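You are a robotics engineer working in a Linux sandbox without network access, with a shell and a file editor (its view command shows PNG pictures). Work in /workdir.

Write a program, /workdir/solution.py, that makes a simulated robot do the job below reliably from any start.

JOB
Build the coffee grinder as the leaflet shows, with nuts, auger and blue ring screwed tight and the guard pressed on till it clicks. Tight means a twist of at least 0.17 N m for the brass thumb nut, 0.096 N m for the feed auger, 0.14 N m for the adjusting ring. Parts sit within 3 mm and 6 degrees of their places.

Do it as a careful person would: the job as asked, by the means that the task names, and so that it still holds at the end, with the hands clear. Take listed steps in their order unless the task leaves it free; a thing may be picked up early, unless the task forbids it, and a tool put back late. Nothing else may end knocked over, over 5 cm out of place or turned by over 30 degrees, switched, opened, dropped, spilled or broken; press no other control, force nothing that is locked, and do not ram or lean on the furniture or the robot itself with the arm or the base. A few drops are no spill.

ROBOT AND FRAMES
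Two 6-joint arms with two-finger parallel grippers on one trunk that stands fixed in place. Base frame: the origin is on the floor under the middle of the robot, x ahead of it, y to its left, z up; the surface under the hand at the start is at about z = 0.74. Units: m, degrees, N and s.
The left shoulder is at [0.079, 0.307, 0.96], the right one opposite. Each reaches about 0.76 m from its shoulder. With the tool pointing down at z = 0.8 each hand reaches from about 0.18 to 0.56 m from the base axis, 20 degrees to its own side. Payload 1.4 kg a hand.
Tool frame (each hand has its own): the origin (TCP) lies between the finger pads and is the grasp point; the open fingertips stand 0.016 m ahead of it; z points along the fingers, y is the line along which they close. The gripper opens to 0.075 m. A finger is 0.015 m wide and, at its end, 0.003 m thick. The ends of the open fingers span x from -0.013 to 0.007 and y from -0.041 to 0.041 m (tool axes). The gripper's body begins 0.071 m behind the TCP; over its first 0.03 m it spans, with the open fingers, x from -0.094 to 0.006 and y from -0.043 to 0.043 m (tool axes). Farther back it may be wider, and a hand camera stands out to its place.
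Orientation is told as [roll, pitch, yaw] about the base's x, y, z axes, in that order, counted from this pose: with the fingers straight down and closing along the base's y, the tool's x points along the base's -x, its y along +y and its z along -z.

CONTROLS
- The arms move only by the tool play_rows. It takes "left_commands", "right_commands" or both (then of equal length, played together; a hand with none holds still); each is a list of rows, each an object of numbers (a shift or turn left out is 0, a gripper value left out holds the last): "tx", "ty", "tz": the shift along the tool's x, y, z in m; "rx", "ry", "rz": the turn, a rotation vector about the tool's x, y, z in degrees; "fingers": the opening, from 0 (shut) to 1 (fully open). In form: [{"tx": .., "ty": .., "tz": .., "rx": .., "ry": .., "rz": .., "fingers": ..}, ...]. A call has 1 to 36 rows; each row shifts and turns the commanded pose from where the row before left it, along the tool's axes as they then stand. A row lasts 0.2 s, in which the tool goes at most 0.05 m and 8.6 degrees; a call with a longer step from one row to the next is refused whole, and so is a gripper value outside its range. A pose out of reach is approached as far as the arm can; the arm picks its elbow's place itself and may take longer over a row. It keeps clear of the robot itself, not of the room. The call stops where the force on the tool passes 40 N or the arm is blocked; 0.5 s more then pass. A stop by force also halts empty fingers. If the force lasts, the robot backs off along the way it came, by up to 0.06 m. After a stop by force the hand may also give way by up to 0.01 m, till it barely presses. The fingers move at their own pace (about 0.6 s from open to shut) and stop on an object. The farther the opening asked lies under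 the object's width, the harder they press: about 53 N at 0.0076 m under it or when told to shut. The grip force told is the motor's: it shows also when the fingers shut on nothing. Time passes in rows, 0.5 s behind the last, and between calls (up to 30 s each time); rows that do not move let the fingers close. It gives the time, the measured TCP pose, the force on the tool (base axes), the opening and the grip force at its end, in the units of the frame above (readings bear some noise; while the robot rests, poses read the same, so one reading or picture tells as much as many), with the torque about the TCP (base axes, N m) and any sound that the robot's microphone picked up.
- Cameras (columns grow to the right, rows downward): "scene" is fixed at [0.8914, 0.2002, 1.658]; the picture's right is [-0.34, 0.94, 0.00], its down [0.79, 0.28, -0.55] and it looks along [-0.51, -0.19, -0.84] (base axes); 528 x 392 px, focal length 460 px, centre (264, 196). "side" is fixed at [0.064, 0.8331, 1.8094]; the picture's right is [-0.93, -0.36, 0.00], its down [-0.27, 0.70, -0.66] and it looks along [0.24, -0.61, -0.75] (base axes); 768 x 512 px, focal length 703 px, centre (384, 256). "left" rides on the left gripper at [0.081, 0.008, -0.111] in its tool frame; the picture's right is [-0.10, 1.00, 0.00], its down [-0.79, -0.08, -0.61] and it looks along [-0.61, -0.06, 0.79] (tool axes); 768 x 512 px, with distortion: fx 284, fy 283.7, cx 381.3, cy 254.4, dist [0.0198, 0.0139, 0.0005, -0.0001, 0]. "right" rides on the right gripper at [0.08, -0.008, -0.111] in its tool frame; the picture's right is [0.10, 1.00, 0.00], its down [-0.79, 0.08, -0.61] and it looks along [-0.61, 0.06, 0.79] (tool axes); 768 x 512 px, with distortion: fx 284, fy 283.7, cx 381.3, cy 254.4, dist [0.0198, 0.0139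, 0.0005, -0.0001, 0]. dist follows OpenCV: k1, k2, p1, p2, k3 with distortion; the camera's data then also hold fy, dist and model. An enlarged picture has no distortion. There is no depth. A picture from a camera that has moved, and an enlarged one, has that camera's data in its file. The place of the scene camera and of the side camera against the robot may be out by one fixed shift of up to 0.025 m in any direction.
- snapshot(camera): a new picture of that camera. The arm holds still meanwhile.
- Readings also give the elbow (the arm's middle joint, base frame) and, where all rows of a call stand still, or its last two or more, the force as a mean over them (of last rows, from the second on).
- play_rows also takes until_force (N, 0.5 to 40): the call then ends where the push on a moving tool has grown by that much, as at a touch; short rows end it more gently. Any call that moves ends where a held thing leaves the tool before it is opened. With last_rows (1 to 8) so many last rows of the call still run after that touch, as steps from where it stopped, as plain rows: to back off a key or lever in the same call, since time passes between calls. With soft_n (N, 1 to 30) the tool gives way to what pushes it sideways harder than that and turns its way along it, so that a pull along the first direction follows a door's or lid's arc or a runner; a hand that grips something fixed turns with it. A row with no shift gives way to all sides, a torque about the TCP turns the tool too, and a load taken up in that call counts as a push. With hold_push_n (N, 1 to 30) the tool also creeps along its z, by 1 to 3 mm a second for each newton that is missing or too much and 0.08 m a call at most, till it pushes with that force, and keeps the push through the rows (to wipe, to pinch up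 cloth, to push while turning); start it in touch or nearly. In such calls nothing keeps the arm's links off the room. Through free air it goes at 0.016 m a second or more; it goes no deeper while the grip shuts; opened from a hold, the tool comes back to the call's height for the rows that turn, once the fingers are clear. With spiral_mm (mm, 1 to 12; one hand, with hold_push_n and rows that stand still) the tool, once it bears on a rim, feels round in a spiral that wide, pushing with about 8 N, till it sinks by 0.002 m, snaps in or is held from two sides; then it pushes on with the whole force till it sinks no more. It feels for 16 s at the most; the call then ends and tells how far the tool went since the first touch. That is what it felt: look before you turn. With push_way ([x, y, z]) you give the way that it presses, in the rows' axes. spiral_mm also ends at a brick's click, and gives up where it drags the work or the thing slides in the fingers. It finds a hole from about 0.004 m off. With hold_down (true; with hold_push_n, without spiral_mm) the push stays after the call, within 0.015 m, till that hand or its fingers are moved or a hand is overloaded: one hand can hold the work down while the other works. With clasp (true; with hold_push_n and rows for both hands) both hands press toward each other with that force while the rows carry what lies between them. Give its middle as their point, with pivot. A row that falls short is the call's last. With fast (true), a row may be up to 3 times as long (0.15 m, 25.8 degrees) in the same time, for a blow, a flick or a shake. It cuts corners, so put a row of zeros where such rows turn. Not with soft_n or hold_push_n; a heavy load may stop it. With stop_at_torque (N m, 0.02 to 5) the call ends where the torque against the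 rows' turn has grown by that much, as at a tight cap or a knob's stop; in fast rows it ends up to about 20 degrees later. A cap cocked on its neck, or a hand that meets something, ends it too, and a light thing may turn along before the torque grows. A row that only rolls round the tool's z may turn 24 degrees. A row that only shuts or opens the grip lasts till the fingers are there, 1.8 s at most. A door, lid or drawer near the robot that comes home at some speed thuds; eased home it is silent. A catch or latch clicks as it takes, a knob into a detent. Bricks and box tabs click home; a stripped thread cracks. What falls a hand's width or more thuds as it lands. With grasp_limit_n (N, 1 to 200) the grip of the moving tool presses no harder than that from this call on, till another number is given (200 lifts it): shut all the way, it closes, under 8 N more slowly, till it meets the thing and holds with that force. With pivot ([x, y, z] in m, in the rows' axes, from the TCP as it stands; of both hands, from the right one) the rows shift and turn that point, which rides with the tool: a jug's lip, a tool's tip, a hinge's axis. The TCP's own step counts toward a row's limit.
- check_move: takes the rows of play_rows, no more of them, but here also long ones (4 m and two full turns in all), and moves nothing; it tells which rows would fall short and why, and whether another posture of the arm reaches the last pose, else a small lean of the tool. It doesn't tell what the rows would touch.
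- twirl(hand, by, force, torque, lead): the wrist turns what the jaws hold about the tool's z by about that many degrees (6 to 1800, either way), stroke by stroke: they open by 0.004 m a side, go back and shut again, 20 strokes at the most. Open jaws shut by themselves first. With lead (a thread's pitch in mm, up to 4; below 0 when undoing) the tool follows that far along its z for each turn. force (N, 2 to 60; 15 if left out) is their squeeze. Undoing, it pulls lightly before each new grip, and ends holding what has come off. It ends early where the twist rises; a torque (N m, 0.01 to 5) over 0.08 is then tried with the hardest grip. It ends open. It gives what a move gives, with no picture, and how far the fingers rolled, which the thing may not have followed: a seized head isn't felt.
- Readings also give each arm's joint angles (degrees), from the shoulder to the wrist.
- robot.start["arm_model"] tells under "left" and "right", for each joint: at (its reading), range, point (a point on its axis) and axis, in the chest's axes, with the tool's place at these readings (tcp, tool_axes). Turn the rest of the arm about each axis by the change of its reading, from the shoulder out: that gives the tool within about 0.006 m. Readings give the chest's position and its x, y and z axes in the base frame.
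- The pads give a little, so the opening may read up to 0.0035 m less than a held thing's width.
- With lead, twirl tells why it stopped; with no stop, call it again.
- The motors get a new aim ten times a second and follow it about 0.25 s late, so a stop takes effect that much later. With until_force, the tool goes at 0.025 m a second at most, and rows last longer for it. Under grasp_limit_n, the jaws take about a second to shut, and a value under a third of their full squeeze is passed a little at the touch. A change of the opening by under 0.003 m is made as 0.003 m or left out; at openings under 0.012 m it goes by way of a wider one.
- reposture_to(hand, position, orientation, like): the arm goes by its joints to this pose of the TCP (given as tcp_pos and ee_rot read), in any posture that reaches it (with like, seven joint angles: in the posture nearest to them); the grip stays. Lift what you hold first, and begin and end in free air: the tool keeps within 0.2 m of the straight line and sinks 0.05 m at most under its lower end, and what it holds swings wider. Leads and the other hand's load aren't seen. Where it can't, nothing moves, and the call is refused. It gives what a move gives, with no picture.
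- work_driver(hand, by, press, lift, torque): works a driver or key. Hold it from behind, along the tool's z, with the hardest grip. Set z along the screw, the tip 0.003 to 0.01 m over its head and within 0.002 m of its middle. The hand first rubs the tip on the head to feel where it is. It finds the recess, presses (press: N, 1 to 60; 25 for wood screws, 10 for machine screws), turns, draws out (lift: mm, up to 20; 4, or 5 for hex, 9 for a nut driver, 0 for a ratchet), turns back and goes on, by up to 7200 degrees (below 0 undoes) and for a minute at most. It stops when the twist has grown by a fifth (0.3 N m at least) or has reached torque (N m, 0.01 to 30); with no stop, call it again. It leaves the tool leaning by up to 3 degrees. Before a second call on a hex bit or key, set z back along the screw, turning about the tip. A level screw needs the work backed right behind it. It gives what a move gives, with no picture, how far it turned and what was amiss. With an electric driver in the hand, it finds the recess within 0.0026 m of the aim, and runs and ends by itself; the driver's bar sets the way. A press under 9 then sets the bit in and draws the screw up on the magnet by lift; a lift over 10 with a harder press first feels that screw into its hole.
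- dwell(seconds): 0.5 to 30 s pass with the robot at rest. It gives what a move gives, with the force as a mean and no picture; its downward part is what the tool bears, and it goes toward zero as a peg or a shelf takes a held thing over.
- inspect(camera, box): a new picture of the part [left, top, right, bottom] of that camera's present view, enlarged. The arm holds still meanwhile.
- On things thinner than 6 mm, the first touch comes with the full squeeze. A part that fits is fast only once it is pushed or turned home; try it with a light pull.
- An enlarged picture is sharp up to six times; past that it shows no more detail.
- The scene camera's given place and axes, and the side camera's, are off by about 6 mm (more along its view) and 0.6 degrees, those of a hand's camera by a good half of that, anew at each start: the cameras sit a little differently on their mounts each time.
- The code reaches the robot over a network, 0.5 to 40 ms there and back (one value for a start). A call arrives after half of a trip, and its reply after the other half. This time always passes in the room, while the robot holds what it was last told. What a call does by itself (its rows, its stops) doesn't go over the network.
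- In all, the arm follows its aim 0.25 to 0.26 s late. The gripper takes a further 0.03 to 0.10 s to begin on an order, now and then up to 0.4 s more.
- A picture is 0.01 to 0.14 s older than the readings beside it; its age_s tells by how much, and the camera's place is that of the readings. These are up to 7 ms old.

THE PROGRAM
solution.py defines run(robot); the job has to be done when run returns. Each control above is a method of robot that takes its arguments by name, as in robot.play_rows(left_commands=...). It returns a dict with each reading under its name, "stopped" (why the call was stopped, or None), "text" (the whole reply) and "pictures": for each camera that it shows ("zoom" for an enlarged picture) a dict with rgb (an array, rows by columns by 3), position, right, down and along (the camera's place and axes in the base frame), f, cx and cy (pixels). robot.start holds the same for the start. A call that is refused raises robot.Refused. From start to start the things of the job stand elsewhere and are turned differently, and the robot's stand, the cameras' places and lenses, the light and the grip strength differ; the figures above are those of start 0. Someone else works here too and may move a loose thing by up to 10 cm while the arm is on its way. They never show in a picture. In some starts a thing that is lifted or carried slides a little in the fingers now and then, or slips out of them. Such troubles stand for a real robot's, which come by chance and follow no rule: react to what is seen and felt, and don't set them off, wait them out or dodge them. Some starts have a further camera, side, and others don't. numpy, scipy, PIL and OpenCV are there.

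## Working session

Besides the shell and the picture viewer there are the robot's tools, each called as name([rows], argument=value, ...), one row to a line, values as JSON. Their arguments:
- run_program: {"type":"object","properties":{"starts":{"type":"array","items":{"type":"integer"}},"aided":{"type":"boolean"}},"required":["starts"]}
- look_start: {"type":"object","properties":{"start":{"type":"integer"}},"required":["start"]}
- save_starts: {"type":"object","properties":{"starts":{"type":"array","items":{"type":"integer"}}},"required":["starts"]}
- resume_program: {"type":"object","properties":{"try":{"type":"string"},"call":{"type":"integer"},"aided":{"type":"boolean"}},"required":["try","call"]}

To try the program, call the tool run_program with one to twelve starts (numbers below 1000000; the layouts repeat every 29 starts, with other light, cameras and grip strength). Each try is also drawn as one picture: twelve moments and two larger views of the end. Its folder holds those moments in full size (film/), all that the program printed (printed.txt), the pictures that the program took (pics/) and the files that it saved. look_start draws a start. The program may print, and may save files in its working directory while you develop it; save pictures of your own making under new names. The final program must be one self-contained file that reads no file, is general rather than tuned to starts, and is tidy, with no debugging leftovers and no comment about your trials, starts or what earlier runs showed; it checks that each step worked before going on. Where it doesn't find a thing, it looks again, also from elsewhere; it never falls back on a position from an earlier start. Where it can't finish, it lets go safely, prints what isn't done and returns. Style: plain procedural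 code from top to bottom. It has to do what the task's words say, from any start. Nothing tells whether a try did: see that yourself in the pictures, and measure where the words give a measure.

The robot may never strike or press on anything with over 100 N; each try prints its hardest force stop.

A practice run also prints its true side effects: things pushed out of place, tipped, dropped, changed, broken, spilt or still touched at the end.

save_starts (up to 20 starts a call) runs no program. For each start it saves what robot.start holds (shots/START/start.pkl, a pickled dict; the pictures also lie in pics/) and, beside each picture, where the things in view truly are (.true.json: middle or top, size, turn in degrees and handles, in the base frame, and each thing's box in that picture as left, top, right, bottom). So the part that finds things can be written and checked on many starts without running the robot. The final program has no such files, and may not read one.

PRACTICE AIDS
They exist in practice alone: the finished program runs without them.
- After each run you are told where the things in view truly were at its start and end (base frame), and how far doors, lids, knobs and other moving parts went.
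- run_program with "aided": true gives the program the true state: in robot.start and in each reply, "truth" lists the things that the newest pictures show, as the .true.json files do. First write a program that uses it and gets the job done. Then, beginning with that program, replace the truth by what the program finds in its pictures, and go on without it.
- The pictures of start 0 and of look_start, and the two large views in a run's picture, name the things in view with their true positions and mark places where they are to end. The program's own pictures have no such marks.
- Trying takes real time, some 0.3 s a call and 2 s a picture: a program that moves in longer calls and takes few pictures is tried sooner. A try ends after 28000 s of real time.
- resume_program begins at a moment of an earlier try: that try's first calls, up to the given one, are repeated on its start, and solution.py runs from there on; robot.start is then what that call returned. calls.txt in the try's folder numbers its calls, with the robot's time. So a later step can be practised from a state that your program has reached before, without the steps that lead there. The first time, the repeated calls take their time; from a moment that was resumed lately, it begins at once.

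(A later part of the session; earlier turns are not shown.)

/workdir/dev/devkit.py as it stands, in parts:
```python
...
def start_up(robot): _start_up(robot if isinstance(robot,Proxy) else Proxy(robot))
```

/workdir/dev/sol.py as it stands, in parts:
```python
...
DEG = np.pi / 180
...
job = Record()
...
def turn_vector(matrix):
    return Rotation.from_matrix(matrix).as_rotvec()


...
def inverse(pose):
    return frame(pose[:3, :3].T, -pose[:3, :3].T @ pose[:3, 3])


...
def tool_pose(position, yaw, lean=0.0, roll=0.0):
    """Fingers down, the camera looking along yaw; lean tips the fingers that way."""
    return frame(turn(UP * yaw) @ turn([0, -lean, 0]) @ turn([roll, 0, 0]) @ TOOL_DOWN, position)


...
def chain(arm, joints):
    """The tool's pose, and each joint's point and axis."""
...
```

```bash
cd /workdir; cat dev/devkit.py dev/x6.py dev/x4.py dev/mock.py dev/rd.py dev/ed.py dev/lg.sh dev/build.py
```

```text
import re, pickle, time, sys, os, glob, json, functools, traceback
np.set_printoptions(precision=2,suppress=True,linewidth=170)
KINDS={k.name:k for k in [TRAY,BASE,PEG,REST]+LEAFLET}
def start_number(): return int(os.getcwd().split('start')[-1].split('_')[0])
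TRUE=[]
class Proxy:
    def __init__(s,robot,calls=0): s.r=robot;s.keys=set();s.calls=calls;s.Refused=robot.Refused;s.start=robot.start
    def __getattr__(s,name):
        def call(**k):
            out=getattr(s.r,name)(**k);s.calls+=1
            if out.get('truth'): TRUE[:]=out['truth']
            if 'clock' in out:
                odd=[l for l in out['text'].split('\n') if not any(l.startswith(w) for w in ('clock','left_','right_','chest'))and l.strip()]
                keys=set(out)-s.keys;s.keys|=keys
                if keys: say('NEW KEYS',{k:out[k] for k in keys if k not in ('pictures','truth','text')})
                shapes={re.sub(r'[-0-9.]+','#',l) for l in odd}-s.keys;s.keys|=shapes
                if out['stopped'] or shapes or any(w in out['text'] for w in ('click','thud','crack','reach','sound')): say('  !!',out['stopped'],*[l[:300] for l in odd])
            return out
        return call
T0=time.time()
LOGF=open('log.txt','w') if 'start' in os.getcwd() else sys.stdout
def say(*a):
    if not hasattr(job,'reply'): return
    if any(w in str(a[0]) for w in ('FAILED','GAVE','cpu','SEARCH')) and LOGF is not sys.stdout: print(job.robot.calls,*[str(x)[:100] for x in a[:4]])
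    print('%d t%.0f r%.0f'%(job.robot.calls,job.reply['clock'],time.time()-T0),*a,flush=True,file=LOGF)
class Pk(pickle.Pickler):
    def persistent_id(s,o):
        if isinstance(o,Record) and KINDS.get(getattr(o,'name',0)) is o: return ('kind',o.name)
        if isinstance(o,Proxy) or (isinstance(o,np.ndarray) and o.ndim>=2 and o.shape[:2]==(512,768)): return ('none',0)
    def reducer_override(s,o):
        return (dict,(),None,None,iter([('__rec',1),*vars(o).items()])) if isinstance(o,Record) else NotImplemented
class Un(pickle.Unpickler):
    def persistent_load(s,p): return KINDS[p[1]] if p[0]=='kind' else None
def revive(o,memo):
    if id(o) in memo: return memo[id(o)]
    if isinstance(o,dict) and o.get('__rec'):
        r=memo[id(o)]=Record();vars(r).update({k:revive(v,memo) for k,v in o.items() if k!='__rec'});return r
    if isinstance(o,(list,tuple)): return type(o)(revive(v,memo) for v in o)
    if isinstance(o,dict): return {k:revive(v,memo) for k,v in o.items()}
    return o
def thaw(f): raw=Un(f).load();return revive(raw,{})
def checkpoint(tag=''):
    job.reply={k:v for k,v in job.reply.items() if k!='pictures'}
    with open('ck%d.pkl'%job.robot.calls,'wb') as f: Pk(f).dump(job)
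    say('CHECKPOINT',tag)
def upgrade():
    for o,d in [(job,dict(clicked=False,base_lost=False,clutter=np.zeros((0,3))))]+[(a,dict(push=np.zeros(3),width=0.0)) for a in job.arms]+[(i,dict(pressed=False)) for i in job.things]:
        for k,v in d.items(): vars(o).setdefault(k,v)
    if hasattr(job,'fittings'): return
    job.boards.sort(key=lambda b:b.pose[1,3]);job.lost=[];job.searches=0;job.random=np.random.default_rng(1)
    job.fittings=[thing(k,b.pose@frame(None,np.array([x,y,8])*MM)) for b,f in zip(job.boards,BOARD_FITTINGS) for k,x,y in f]
    for a in job.arms: a.lag=LAG.copy()
def restore(robot,run,call):
    vars(job).update(vars(thaw(open(f'/workdir/runs/{run}/ck{call}.pkl','rb'))));job.robot=Proxy(robot,call)
    upgrade()
    for a in job.arms: a.lag=a.lag if a.lag.ndim==2 else LAG.copy();anchor(a)
def mm(v): return np.round(np.asarray(v)/MM,1)
def rel(P,Q):
    e=inverse(Q)@P;return '%s tilt %.1f spin %.1f'%(mm(e[:3,3]),slant(e)/DEG,heading(e[:,0])/DEG)
def describe(P):
    if P is None: return 'NONE'
    f=lambda T:'l%d r%d y%d'%(np.arcsin(-T[2,0])/DEG,np.arcsin(T[2,1])/DEG,wrap(heading(-T[:,0])-bearing(P.arm,T[:3,3]))/DEG)
    return '%s c%.1f [%s]->[%s] stop %.0f w%.0f g%s'%(P.arm.name[0],P.cost,f(P.pick),f(P.place),P.stop/MM,P.width/MM,np.round(P.grasp[:3,3]/MM))
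def state(a): return 'F %s T %s open %.1f grip %.0f'%(a.force,a.torque,a.opening/MM,job.reply[a.name+'_grip_force'])
def wrap_log(name,after,before=None):
    f=globals()[name]
    @functools.wraps(f)
    def g(*a,**k):
        b=before(*a,**k) if before else None
        out=f(*a,**k);after(out,b,*a,**k);return out
    globals()[name]=g
def draw(view,groups,size=384):
    im=(255*(view.rgb/255.)**0.7).astype(np.uint8)
    for solids,cover,col in groups:
        p,w=outline(solids,view.pose[:3,3],1.2*MM,cover)
        for q in pixels_of(view,p): cv2.circle(im,tuple(np.int32(np.clip(q,-5000,5000)*16)),20,col,-1,cv2.LINE_AA,4)
    return im
RECENT=[]
def _view(out,b,*a,**k):
    out.call=job.robot.calls;RECENT.append(out);del RECENT[:-3]
wrap_log('make_view',_view)
def snap(tag,n,item,pose,others=True):
    views=RECENT[-n:];own=placed(item.kind.solids,pose);rest=solids_of([i for i in built() if i is not item]) if others else []
    hands=[gripper(hand_pose(a),a.opening) for a in job.arms] if others else []
    ims=[draw(v,[(own,rest+hands,(255,0,0))]+([(rest,own+hands,(0,255,255))] if rest else [])) for v in views]
    os.makedirs('ov',exist_ok=True);name='ov/%03d_%s_%s'%(job.robot.calls,tag,item.kind.name.replace(' ','')[-8:])
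    cv2.imwrite(name+'.jpg',np.hstack(ims)[...,::-1],[1,88])
    with open(name+'.pkl','wb') as f: Pk(f).dump(Record(png=[cv2.imencode('.jpg',v.rgb,[1,97,cv2.IMWRITE_JPEG_SAMPLING_FACTOR,cv2.IMWRITE_JPEG_SAMPLING_FACTOR_444])[1] for v in views],views=views,item=item,pose=pose,things=job.things,arms=job.arms,boards=job.boards,base=job.base))
def _study(out,b,item): say('study',item.kind.name,'%.2f'%out,'moved',mm(centre_of(item)-b),'at',mm(centre_of(item)),'tilt %.0f'%(slant(item.pose)/DEG));snap('study',2,item,item.pose,False)
wrap_log('study',_study,lambda item:centre_of(item))
def _held(out,b,arm):
    it=arm.held;say(' held %.2f'%out,'views',np.array([v.score for v in RECENT[-2:]]),'grasp change',mm(it.grasp[:3,3]-b[0][:3,3]),turn_vector(it.grasp[:3,:3]@b[0][:3,:3].T)/DEG,'base',rel(job.base.pose,b[1]));snap('held',2,it,hand_pose(arm)@it.grasp)
wrap_log('sight_held',_held,lambda arm:(arm.held.grasp.copy(),job.base.pose.copy()))
def _seated(out,b,arm,item,*a):
    s=min(item.kind.seats,key=lambda s:norm((s-item.seat)[:3,3]));say(' seated',item.kind.name,'h %.1f sc %.2f'%(out[0]/MM,out[1]),np.array([v.score for v in RECENT[-2:]]),rel(item.seat,s),true_rel(item));snap('seat',2,item,item.pose)
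wrap_log('sight_seated',_seated)
def _settle(out,b,arm,goal,point,*a,**k):
    e=pose_error(goal@frame(None,point),hand_pose(arm)@frame(None,point));say('  settle %d moves'%(job.robot.calls-b[0]),'from',mm(b[1][:3]),'to %.1f'%out,mm(e[:3]),e[3:]/DEG)
wrap_log('settle',_settle,lambda arm,goal,point,*a,**k:(job.robot.calls,pose_error(goal@frame(None,point),hand_pose(arm)@frame(None,point))))
def _sink(out,b,arm,point,depth,*a,**k): say('  sink',mm(depth),'went',mm(carried(hand_pose(arm),point)-b),state(arm))
wrap_log('sink',_sink,lambda arm,point,*a,**k:carried(hand_pose(arm),point))
wrap_log('set_fingers',lambda out,b,arm,o,*a,**k: o==0 and say('  shut',state(arm)))
wrap_log('take',lambda *a:0,lambda item,way:say('take',item.kind.name,describe(way),'to',np.int32(way.place[:3,3]/MM)))
wrap_log('on_pin',lambda out,b,arm:say('  on pin',out,[round(norm((chain(arm,m[4])[0]-chain(arm,MOVES[b][2][1])[0])[:2,3])/MM,1) for m in MOVES[b:]]),lambda arm:len(MOVES))
MOVES=[]
def _send(out,b,arm,aims,*a,**k): MOVES.append((job.robot.calls,arm.name,b,arm.aim.copy(),arm.joints.copy(),arm.force,arm.torque,arm.opening,arm.held and arm.held.kind.name))
wrap_log('send',_send,lambda arm,*a,**k:(arm.aim.copy(),arm.joints.copy()))
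def finish(): pickle.dump(MOVES,open('moves.pkl','wb'))
def _survey(out,b):
    for a in job.arms: say(a.name,a.offset/DEG,turn_vector(a.stand[:3,:3])/DEG,'lag',(a.lag/DEG).ravel())
    say(*['%s %s t%d r%.2f;'%(i.kind.name,np.int32(centre_of(i)/MM),slant(i.pose)/DEG,getattr(i,'rating',0)) for i in job.things])
wrap_log('survey',_survey)

def true_rel(item,pose=None):
    B=[t for t in TRUE if t['name']==BASE.name];T=[t for t in TRUE if t['name']==item.kind.name]
    if not B or not T: return ''
    b=frame(turn(UP*B[0]['yaw']*DEG),[*B[0]['centre'][:2],TABLE]);own=carried(inverse(job.base.pose),carried(item.pose if pose is None else pose,item.kind.middle))
    t=min(T,key=lambda t:norm(carried(inverse(b),t['centre'])-own));c=carried(inverse(b),t['centre'])
    return '| TRUE %s z %.0f-%.0f tilt %s yaw %.0f'%(mm(c[:2]),*(np.array(t['foot_top_z'])-TABLE)/MM,t['tilt'],wrap((t['yaw']-B[0]['yaw'])*DEG)/DEG)
def _follow(out,b,arm,path,*a,**k):
    if 'stop_at_torque' in k: say('  stroke',out,state(arm),'%.0f'%((arm.joints[5]-b)/DEG))
wrap_log('follow',_follow,lambda arm,*a,**k:arm.joints[5])
wrap_log('tighten',lambda out,b,arm,*a:say('  tighten',out,'steps',[(round((m[3]-m[4])[5]/DEG,1),float(m[6][2])) for m in MOVES[b+1:-2]]),lambda *a:len(MOVES))
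wrap_log('let_go',lambda out,b,arm,*a:say('  let go at z %.1f'%((out.pose[2,3]-job.base.pose[2,3])/MM),b),lambda arm,*a:state(arm))

def _entered(out,b,arm,n): say('  entered',out,mm((hand_pose(arm)@arm.held.grasp-seat_of(arm.held.kind,n))[:3,3]),'entry',mm(arm.held.kind.entry))
wrap_log('has_entered',_entered)
def _glide(out,b,arm,goal,*a,**k):
    if 'push' in k: e=pose_error(hand_pose(arm),goal);say('  push',k['push'],state(arm),'off',mm(e[:3]),e[3:]/DEG,'z',mm(hand_pose(arm)[2,3]-TABLE))
wrap_log('glide',_glide)
wrap_log('stroke_plan',lambda o,b,item,low: say('screw %s %s run %d lean %d'%(item.kind.name,o.arm.name[0],len(o.poses)*5,180-slant(o.poses[0])/DEG)))
wrap_log('press_plan',lambda o,b,item,*a: say('press %s %s lean %d'%(item.kind.name,o[0].name[0],180-slant(o[1])/DEG)))
wrap_log('base_goal',lambda o,b: say('base %s goal %s'%(mm(job.base.pose[:2,3]),None if o[0] is None else (mm(o[0][:2]),mm(beside_boards(o[0]))))))
def _sb(out,b): say('study base',mm(job.base.pose[:3,3]),'%.0f'%(heading(job.base.pose[:,0])/DEG),rel(job.base.pose,b));snap('base',2,job.base,job.base.pose,False)
wrap_log('study_base',_sb,lambda:job.base.pose.copy())
wrap_log('search',lambda o,b,k:say('SEARCH',k.name,*['%s %s t%d r%.2f;'%(i.kind.name,np.int32(centre_of(i)/MM),slant(i.pose)/DEG,getattr(i,'rating',0)) for i in loose()]))
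wrap_log('fit_part',lambda o,b,kind,n:checkpoint(kind.name+' cpu %.0f'%time.process_time()))
wrap_log('survey',lambda o,b:checkpoint('survey cpu %.0f'%time.process_time()))
wrap_log('bring_base',lambda o,b:checkpoint('base'))
class Timeout(BaseException): pass
LIMIT=9e9
def traced(name):
    f=globals()[name]
    def g(*a):
        if time.time()-T0>LIMIT: raise Timeout()
        try: return f(*a)
        except Failed as e: say('FAILED',e,'@','<'.join(x.name for x in traceback.extract_tb(e.__traceback__)[::-1] if x.name!='g'));raise
        except Exception: traceback.print_exc(file=LOGF);raise
    globals()[name]=g
for n in ('fit_part','bring_base','survey','recover'): traced(n)
_start_up=start_up
def start_up(robot): _start_up(robot if isinstance(robot,Proxy) else Proxy(robot))
import resource
def _rays(out,b,views):
    with open('survey%d.pkl'%job.robot.calls,'wb') as f: Pk(f).dump(Record(png=[cv2.imencode('.jpg',v.rgb,[1,97,cv2.IMWRITE_JPEG_SAMPLING_FACTOR,cv2.IMWRITE_JPEG_SAMPLING_FACTOR_444])[1] for v in views],views=views,arms=job.arms))
wrap_log('matched_rays',_rays)
STRIKES=[0,0]
def counted(name):
    f=globals()[name]
    def g(*a):
        if STRIKES[0]>=MOST or STRIKES[1]>=3*MOST: raise Timeout()
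        STRIKES[0]+=1;STRIKES[1]+=1;out=f(*a);STRIKES[0]=0;STRIKES[1]-=1;return out
    globals()[name]=g
for n in ('fit_part','bring_base','survey'): counted(n)
_run=run
def run(robot):
    global LIMIT,MOST
    LIMIT,MOST=5400,3
    try: _run(robot)
    except Timeout: say('GAVE UP',STRIKES)
    finally: say('cpu %.0f rss %d'%(time.process_time(),resource.getrusage(0).ru_maxrss/1024));finish()
def run(robot):
    global LIMIT
    LIMIT=2400
    restore(robot,'023_start28',693)
    try:
        for kind,n in ((RING,0),(GASKET,0),(GUARD,0)):
            try: fit_part(kind,n)
            except Failed:
                recover();checkpoint('failed')
                if kind is RING: break
    except BaseException: traceback.print_exc(file=sys.stdout)
    finish()
"""The whole job on layouts from truth with an ideal robot and ideal vision; reports plans and near collisions."""
import sys; sys.path.insert(0,'/workdir/dev')
exec(open('/workdir/dev/sol.py').read()+open('/workdir/dev/devkit.py').read().split('RECENT=[]')[0])
import vis0
truth=lambda s: vis0.truth(s%29)
BOARDS=pickle.load(open('/workdir/dev/cache/boards.pkl','rb'))
LOG=[];STAT=Record(rows=0,calls=0)
def true_pose(t):
    k=KINDS[t['name']];R=turn(UP*t['yaw']*DEG);p=np.array(t['centre'])-UP*t['size'][2]/2
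    if k is CHAMBER: p+=R@[0,.0045,0]
    if k is CARRIER: p-=R@[0,.0095,0]
    return frame(R,p)
def survey():
    s=job.layout;rng=np.random.default_rng(s);job.boards=[thing(TRAY,b) for b in BOARDS[s%29]];job.things=[job.base]
    job.cells=grid((0.14,-0.62),(0.84,0.72),4*MM,BOARD)
    job.table=np.uint8(carried(inverse(job.boards[1].pose),job.cells)[...,0]>-0.21)
    job.fittings=[thing(k,b.pose@frame(None,np.array([x,y,8])*MM)) for b,f in zip(job.boards,BOARD_FITTINGS) for k,x,y in f]
    for t in truth(s):
        k=KINDS[t['name']];P=true_pose(t)
        if k is BASE: job.base.pose=P;continue
        if t['tilt']>2:
            tilt=t['tilt']*DEG;R=turn(UP*t['yaw']*DEG)@turn([0,tilt,0])
            c=np.array(t['centre']);g=unit(np.array([beside_boards(c+d)-beside_boards(c-d) for d in np.eye(3)*0.002])*[1,1,0])
            if t['tilt']>85: c+=g*(k.height/2+rng.uniform(1,5)*MM-beside_boards(c));g=turn(UP*rng.uniform(-20,20)*DEG)@g
            R=turn(unit(cross(UP,g))*tilt);P=frame(R,c-R@k.middle)
            if t['tilt']<85:
                for e in np.arange(-30,30)*MM:
                    Q=shifted(P,g*(e-beside_boards(c)));pts=carried(Q,k.hull)
                    if (pts[beside_boards(pts)<0,2]>BOARD-1.5*MM).all(): P=Q;break
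        else:
            c=P[:3,3];g=unit(np.array([beside_boards(c+d)-beside_boards(c-d) for d in np.eye(3)*0.002])*[1,1,0])
            if P[2,3]>BOARD-2*MM: P=shifted(P,-g*max(beside_boards(c)+2*MM,0))
            else: P=shifted(P,g*max(k.radius-beside_boards(c),0))
        job.things.append(thing(k,P))
    for _ in range(999):
        p=carried(job.boards[0].pose,[*rng.uniform(-.11,.11,2),.008])
        if all(flat_length(centre_of(i)-p)>i.kind.radius+0.04 for i in job.things): break
    job.things.append(thing(GUARD,frame(None,p)))
    job.clutter=np.zeros((0,3));job.foreign=job.table*0>0
    for a in job.arms: park(a)
def anchor(arm): pass
def caller(): return '<'.join(f.name for f in traceback.extract_stack()[-3:-8:-1] if f.name not in ('follow','persist','run','<module>','main'))
def send(arm,aims,opening=None,pace=1,**o):
    STAT.rows+=len(aims);STAT.calls+=1;who=caller();worst=(1,)
    if opening is not None: arm.opening=max(opening,job.width if opening==0 else 0)
    ff=jacobian(carried(hand_pose(arm),UP*TIP),*chain(arm,true_joints(arm))[1:])[:3].T@arm.push/STIFFNESS
    for aim in aims:
        aim=aim-ff
        j=np.clip(arm.joints,aim-arm.lag[1],aim+arm.lag[0]);arm.play=np.clip(arm.play+j-arm.joints,-PLAY,PLAY);arm.joints=j
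        if os.environ.get('NOCHECK') or not any(w in who for w in ('travel','rise','take','withdraw')) : continue
        h=hand_pose(arm);solids=[gripper(h,arm.opening)]+(placed(arm.held.kind.solids,h@arm.held.grasp) if arm.held else [])
        for it in things():
            if flat_length(centre_of(it)-h[:3,3])<0.22+it.kind.radius and not (it is job.target and 'travel' not in who):
                worst=min(worst,(clearance(solids,carried(it.pose,it.kind.hull[::3])).min(),it.kind.name))
        worst=min(worst,(arms_apart(arm,true_joints(arm),true_joints(other(arm)))-0.06,'other arm'))
        pts=carried(h,gripper_corners(arm.opening));worst=min(worst,((pts[:,2]-ground_height(pts)).min()+1*MM,'ground'))
    if worst[0]<(0 if 'travel' not in who else 3*MM): LOG.append('   NEAR %.1f %s %s'%(worst[0]/MM,worst[1],who))
    arm.aim=aims[-1].copy();job.clicked='press' in who
    return 'stop_at_torque' in o
look_at=lambda arm,points,border=12: None
slid=lambda solids,pose,*a,**k: pose
fit=lambda solids,pose,*a,**k: Record(pose=pose,score=0.6,count=100)
recognise=lambda item,views: 0.6
def study_base():
    views_round(job.base.pose[:3,3]+UP*0.03,0.13,0.16)
    if job.base_lost: job.base.pose=frame(turn(UP*job.random.uniform(-150,-30)*DEG),job.base.pose[:3,3])
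    job.base_lost=False
sight_held=lambda arm: 0.6
has_entered=lambda arm,n: True
tighten=lambda *a: True
def sight_seated(arm,item,seat,expected,highest):
    spin=heading((inverse(seat)@item.pose)[:,0])*bool(item.kind.folds);item.pose=seat@frame(turn(UP*spin));item.seat=inverse(job.base.pose)@item.pose
    return 0.0,0.6
def search(kind): LOG.append('   SEARCH');job.base_lost=False
def _take(item,way):
    job.width,job.target=way.width,item;who=caller()
    LOG.append('%s %s t%d %s'%('stage' if 'stage' in who else 'take ',item.kind.name[-8:],slant(item.pose)/DEG,describe(way)))
wrap_log('take',lambda *a:0,_take)
wrap_log('stroke_plan',lambda o,b,item,low: LOG.append('screw %s %s run %d lean %d'%(item.kind.name[-8:],o.arm.name[0],len(o.poses)*5,180-slant(o.poses[0])/DEG)))
wrap_log('press_plan',lambda o,b,item,*a: LOG.append('press %s %s lean %d'%(item.kind.name[-8:],o[0].name[0],180-slant(o[1])/DEG)))
wrap_log('base_goal',lambda o,b: LOG.append('base %s goal %s'%(mm(job.base.pose[:2,3]),None if o[0] is None else (mm(o[0][:2]),mm(beside_boards(o[0]))))))
class R:
    class Refused(Exception): pass
def main(s):
    R.start=pickle.load(open(f'/workdir/shots/{s%29}/start.pkl','rb'));job.layout=s;job.target=None;LOG.clear();STAT.rows=STAT.calls=0;t=time.process_time()
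    globals()['print']=lambda *a,**k: LOG.append(' '.join(map(str,a)))
    f=fit_part
    def g(*a):
        try: return f(*a)
        except Failed as e: LOG.append('   @'+'<'.join(x.name for x in traceback.extract_tb(e.__traceback__)[::-1] if x.name!='g'));raise
    globals()['fit_part']=g
    run(R)
    globals()['fit_part']=f
    del globals()['print']
    open(f'/tmp/mock{s}.txt','w').write('\n'.join(LOG)+'\n')
    costs=[(float(l.split(' c')[-1].split()[0]),l) for l in LOG if l.startswith('take ')]
    print(s,LOG[0],'stagings',sum(l.startswith('stage') for l in LOG),'rows',STAT.rows,'cpu %.0f'%(time.process_time()-t),LOG[-1])
    for l in LOG[:-1]:
        if l.startswith(('   ','Try','Not')): print(l)
    for c,l in costs:
        if c>8: print('    ',l)
    sys.stdout.flush()
if __name__=='__main__':
    for s in map(int,sys.argv[1:]): main(s)
"""Access to a run's checkpoints and snaps with the present code."""
import sys; sys.path.insert(0,'/workdir/dev')
exec(open('/workdir/dev/sol.py').read()+open('/workdir/dev/devkit.py').read().split('RECENT=[]')[0])
from vis0 import mosaic
import vis0
truth=lambda s: vis0.truth(s%29)
def ck(run,call): vars(job).update(vars(thaw(open(f'/workdir/runs/{run}/ck{call}.pkl','rb'))));upgrade()
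def picture(run,call):
    return cv2.imread(glob.glob(f'/workdir/runs/{run}/pics/%03d_*.png'%(call+1))[0])[...,::-1].copy()
def load_snap(pattern):
    f=sorted(glob.glob('/workdir/runs/'+pattern+'*.pkl'))[0];S=thaw(open(f,'rb'));run=f.split('/')[3]
    for v,p in zip(S.views,S.png): v.rgb=cv2.imdecode(p,1);vars(v).pop('open',0)
    job.things,job.arms,job.boards,job.base=S.things,S.arms,S.boards,S.base
    return S
def sub(p,a,b):
    p='/workdir/'+p;s=open(p).read();assert a in s,(p,a);open(p,'w').write(s.replace(a,b))
def cut(p,a,b,new):
    p='/workdir/'+p;s=open(p).read();i=s.index(a);j=s.index(b,i) if b else len(s);open(p,'w').write(s[:i]+new+s[j:])
def add(p,t): open('/workdir/'+p,'a').write(t)
#!/bin/bash
# lg.sh run from to [width]
awk -v a=$2 -v b=$3 '$1+0>=a && $1+0<=b' /workdir/runs/*$1*/log.txt | grep -v 'NEW KEYS' | sed -E "s/(left|right) joints allow a turn about the tool's z of: \[[^]]*\]//; s/the commanded pose is now the measured one//g; s/ t[0-9]+ r[0-9]+ / /; s/  +/ /g; s/-0\. /0 /g; s/0\. /0 /g" | cut -c1-${4:-190}
import sys,glob
src=''.join(open(f).read() for f in sorted(glob.glob('/workdir/src/*.py')))
open('/workdir/dev/sol.py','w').write(src)
if len(sys.argv)>1:
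    extra=''.join('\n'+open('/workdir/dev/'+a).read() for a in sys.argv[1:] if a!='final')
    open('/workdir/solution.py','w').write(src.rstrip('\n')+'\n'+extra)
```

```bash
cd /workdir; grep -n -B6 -A8 "body" runs/025_start71/log.txt | cut -c1-420 | head -70; echo ------; grep -n -B4 -A8 "body" runs/025_start82/log.txt | cut -c1-420 | head -60; cat runs/025_start71/printed.txt | head -30
```

```text
45-127 t241 r730 take brass thumb nut r c3.8 [l-16 r-5 y20]->[l25 r0 y-1] stop 0 w24 g[ 4. -0. 20.] to [281  40 759]
46-133 t253 r741   settle 0 moves from [ 0.6 -0.5 -0.5] to 0.5 [ 0.6 -0.5 -0.5] [-0.13 -0.15 -0.  ]
47-134 t254 r742   settle 0 moves from [ 0.2 -0.8 -0.7] to 0.7 [ 0.2 -0.8 -0.7] [-0.34  0.01 -0.01]
48-135 t255 r743   shut F [0.3 0.5 0.5] T [-0.03  0.01 -0.02] open 23.8 grip 19
49-140 t262 r756   settle 0 moves from [ 1.   1.3 -0.7] to 0.4 [ 1.   1.3 -0.7] [ 0.35 -0.27  0.01]
50-142 t264 r759   let go at z 0.7 F [-0.1 -0.2  2.1] T [-0.04  0.01  0.01] open 23.5 grip 19
51:148 t272 r770 NEW KEYS {'left hand out of reach, approached as far as the arm can': "row 4 (row 4: the arm would meet the robot's body; short by 0.001 m and 3.0 degrees)"}
52:148 t272 r770   !! None left hand out of reach, approached as far as the arm can: row 4 (row 4: the arm would meet the robot's body; short by 0.001 m and 3.0 degrees) left joints allow a turn about the tool's z of: [0.0, -90.0]
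53-149 t275 r771 FAILED the left arm stopped: out of reach @ send<follow<travel<views_round<study<locate<fetch<fit_part
54:150 t275 r772   !! None left hand out of reach, approached as far as the arm can: row 1 (row 1: the arm would meet the robot's body; short by 0.003 m and 4.0 degrees) left joints allow a turn about the tool's z of: [0.0, -90.0]
55-151 t277 r773 FAILED the left arm stopped: out of reach @ send<follow<travel<views_round<study<locate<fetch<fit_part
56:152 t277 r775   !! None left hand out of reach, approached as far as the arm can: row 1 (row 1: the arm would meet the robot's body; short by 0.003 m and 4.0 degrees) left joints allow a turn about the tool's z of: [0.0, -90.0]
57-153 t278 r776 FAILED the left arm stopped: out of reach @ send<follow<travel<views_round<study<locate<fetch<fit_part
58-153 t278 r776 GAVE UP [3, 3]
59-153 t278 r776 cpu 131 rss 257
------
207-484 t853 r2237  seated paddle wheel h -0.0 sc 0.55 [0.58 0.63] [ 0.3 -0.1 -0. ] tilt 0.3 spin -0.0 | TRUE [0. 0.] z 41-49 tilt 0 yaw -154
208-484 t853 r2238 CHECKPOINT paddle wheel cpu 202
209-491 t863 r2252 study cone burr 0.46 moved [ 3.9  0.2 -0.9] at [299.1 265.8 754.2] tilt 18
210-491 t863 r2252 take cone burr l c3.6 [l23 r0 y9]->[l4 r0 y0] stop 0 w34 g[ 0.  0. 17.] to [373 -21 805]
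211:494 t867 r2258 NEW KEYS {'left hand out of reach, approached as far as the arm can': "row 2 (row 2: the arm would meet the robot's body; short by 0.007 m and 0.0 degrees)"}
212:494 t867 r2258   !! None left hand out of reach, approached as far as the arm can: row 2 (row 2: the arm would meet the robot's body; short by 0.007 m and 0.0 degrees) left joints allow a turn about the tool's z of: [130.0, -120.0]
213-496 t869 r2260 FAILED the left arm stopped: out of reach @ send<follow<descend_to<take<fetch<fit_part
214-500 t874 r2269 study cone burr 0.45 moved [-0.2  0.1  0.1] at [298.9 265.9 754.3] tilt 17
215-500 t874 r2269 take cone burr l c3.1 [l22 r0 y7]->[l4 r0 y0] stop 0 w34 g[ 0.  0. 17.] to [373 -21 805]
216:503 t877 r2276   !! None left hand out of reach, approached as far as the arm can: row 2 (row 2: the arm would meet the robot's body; short by 0.005 m and 0.0 degrees) left joints allow a turn about the tool's z of: [130.0, -120.0]
217-505 t879 r2278 FAILED the left arm stopped: out of reach @ send<follow<descend_to<take<fetch<fit_part
218-509 t884 r2288 study cone burr 0.46 moved [-0.  -0.1  0.3] at [298.9 265.8 754.7] tilt 18
219-509 t884 r2290 take cone burr l c3.7 [l22 r-2 y12]->[l4 r0 y5] stop 0 w34 g[ 0.  0. 15.] to [374 -21 803]
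220:512 t888 r2297   !! None left hand out of reach, approached as far as the arm can: row 2 (row 2: the arm would meet the robot's body; short by 0.007 m and 0.0 degrees) left joints allow a turn about the tool's z of: [130.0, -110.0]
221-514 t890 r2299 FAILED the left arm stopped: out of reach @ send<follow<descend_to<take<fetch<fit_part
222-514 t890 r2299 GAVE UP [3, 3]
223-514 t890 r2299 cpu 207 rss 290
The left arm keeps its last command: it found no way there; nothing moved
149 FAILED the left arm stopped: out of reach @ send<follow<travel<views_round<study<locate<fetch<fit_part
Trying again: the left arm stopped: out of reach
The left arm keeps its last command: it found no way there; nothing moved
151 FAILED the left arm stopped: out of reach @ send<follow<travel<views_round<study<locate<fetch<fit_part
Trying again: the left arm stopped: out of reach
The left arm keeps its last command: it found no way there; nothing moved
153 FAILED the left arm stopped: out of reach @ send<follow<travel<views_round<study<locate<fetch<fit_part
Trying again: the left arm stopped: out of reach
153 GAVE UP [3, 3]
153 cpu 131 rss 257
```

View /workdir/start0/pics/000_scene.png

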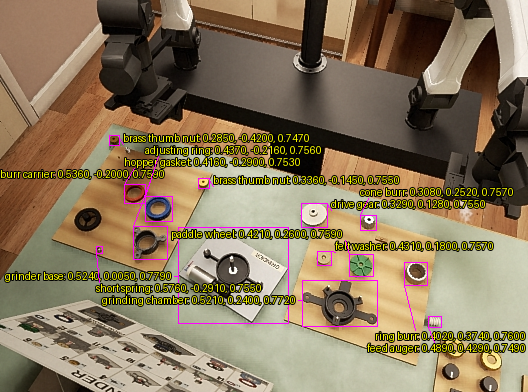

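View /workdir/start0/pics/000_side.png

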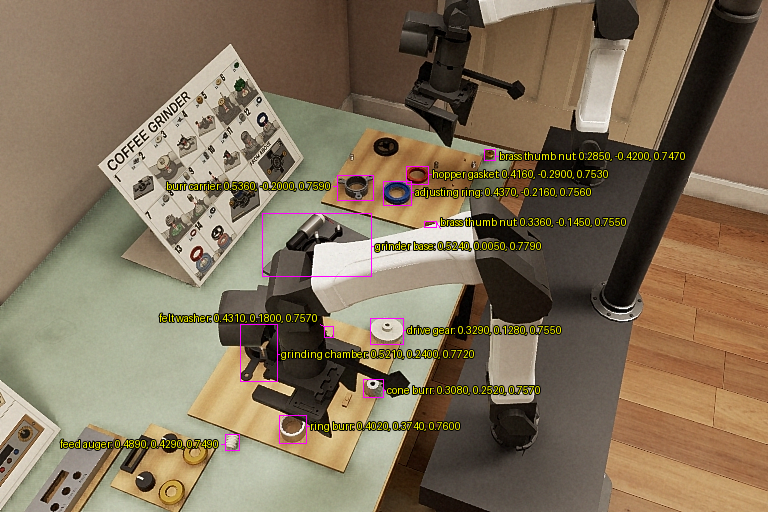

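```bash
cd /workdir; cat > dev/x7.py <<'E'
def run(robot):
    start_up(robot);out=[]
    arm=job.arms[1];here=chain(arm,arm.aim)[0]
    def row(a,b):
        s=inverse(a)@b;return dict(zip(("tx","ty","tz","rx","ry","rz"),np.concatenate([s[:3,3],turn_vector(s[:3,:3])/DEG]).tolist()))
    t=time.time()
    for y in (0.03,0.15,0.27,0.42):
      for z in (0.76,0.80,0.86,0.93):
        for lean in (-20,0,20,35):
          for yaw in (-60,0,50):
            if time.time()-t>420: break
            P=[here]+[tool_pose([x,y,z],yaw*DEG,lean*DEG) for x in np.arange(0.43,0.145,-0.008)]
            r=robot.check_move(left_commands=[row(a,b) for a,b in zip(P,P[1:])])
            out.append((y,z,lean,yaw,r['text']))
    pickle.dump((out,arm.__dict__|{'lens':None}),open('probe.pkl','wb'))
    print(len(out),time.time()-t);print(out[0][-1][:1500])
E
python3 dev/build.py devkit.py x7.py
```

```text
(no output)
```

run_program(starts=[58])

```text
start 58: the program ran to its end; ended at 12 s after 194 calls; force stops 0; side effects: none; picture: runs/026_start58/film.png
truly, at the start (base frame, m): grinder base middle [0.524, 0.005, 0.779], turned -103.0 degrees; drive gear middle [0.329, 0.128, 0.755], turned 47.0 degrees; grinding chamber middle [0.521, 0.24, 0.772], turned -90.0 degrees; felt washer middle [0.431, 0.18, 0.757], turned -90.0 degrees; paddle wheel middle [0.421, 0.26, 0.759], turned -90.0 degrees; cone burr middle [0.308, 0.252, 0.757], turned 65.0 degrees; short spring middle [0.307, -0.367, 0.755], turned -58.0 degrees; short spring middle [0.386, -0.335, 0.755], turned 170.0 degrees; short spring middle [0.576, -0.291, 0.755], turned -106.0 degrees; burr carrier middle [0.536, -0.2, 0.759], turned -90.0 degrees; ring burr middle [0.402, 0.374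, 0.76], turned -159.0 degrees; hopper gasket middle [0.416, -0.29, 0.753], turned -90.0 degrees; brass thumb nut middle [0.336, -0.145, 0.755], turned 131.0 degrees; brass thumb nut middle [0.285, -0.42, 0.747], turned 51.0 degrees; feed auger middle [0.489, 0.429, 0.749], turned -169.0 degrees; adjusting ring middle [0.437, -0.216, 0.756], turned -179.0 degrees
truly, at the end (base frame, m): grinder base middle [0.524, 0.005, 0.779], turned -103.0 degrees; drive gear middle [0.329, 0.128, 0.755], turned 47.0 degrees; grinding chamber middle [0.521, 0.24, 0.772], turned -90.0 degrees; felt washer middle [0.431, 0.18, 0.757], turned -90.0 degrees; paddle wheel middle [0.421, 0.26, 0.759], turned -90.0 degrees; cone burr middle [0.308, 0.252, 0.757], turned 65.0 degrees; short spring middle [0.307, -0.367, 0.755], turned -58.0 degrees; short spring middle [0.386, -0.335, 0.755], turned 170.0 degrees; short spring middle [0.576, -0.291, 0.755], turned -106.0 degrees; burr carrier middle [0.536, -0.2, 0.759], turned -90.0 degrees; ring burr middle [0.402, 0.374, 0.76], turned -159.0 degrees; hopper gasket middle [0.416, -0.29, 0.753], turned -90.0 degrees; brass thumb nut middle [0.336, -0.145, 0.755], turned 131.0 degrees; brass thumb nut middle [0.285, -0.42, 0.747], turned 51.0 degrees; feed auger middle [0.489, 0.429, 0.749], turned -169.0 degrees; adjusting ring middle [0.437, -0.216, 0.756], turned -179.0 degrees
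192 59.95211315155029
left hand would fall short: row 1, 2, 3, 4, 5, 6, 7, 29, 30, 31, 32, 33, 34, 35, 36 (row 1: joint 4 at its end (1 is at the shoulder); short by 0.054 m and 7.0 degrees; no clear posture reaches the last pose from here)
```

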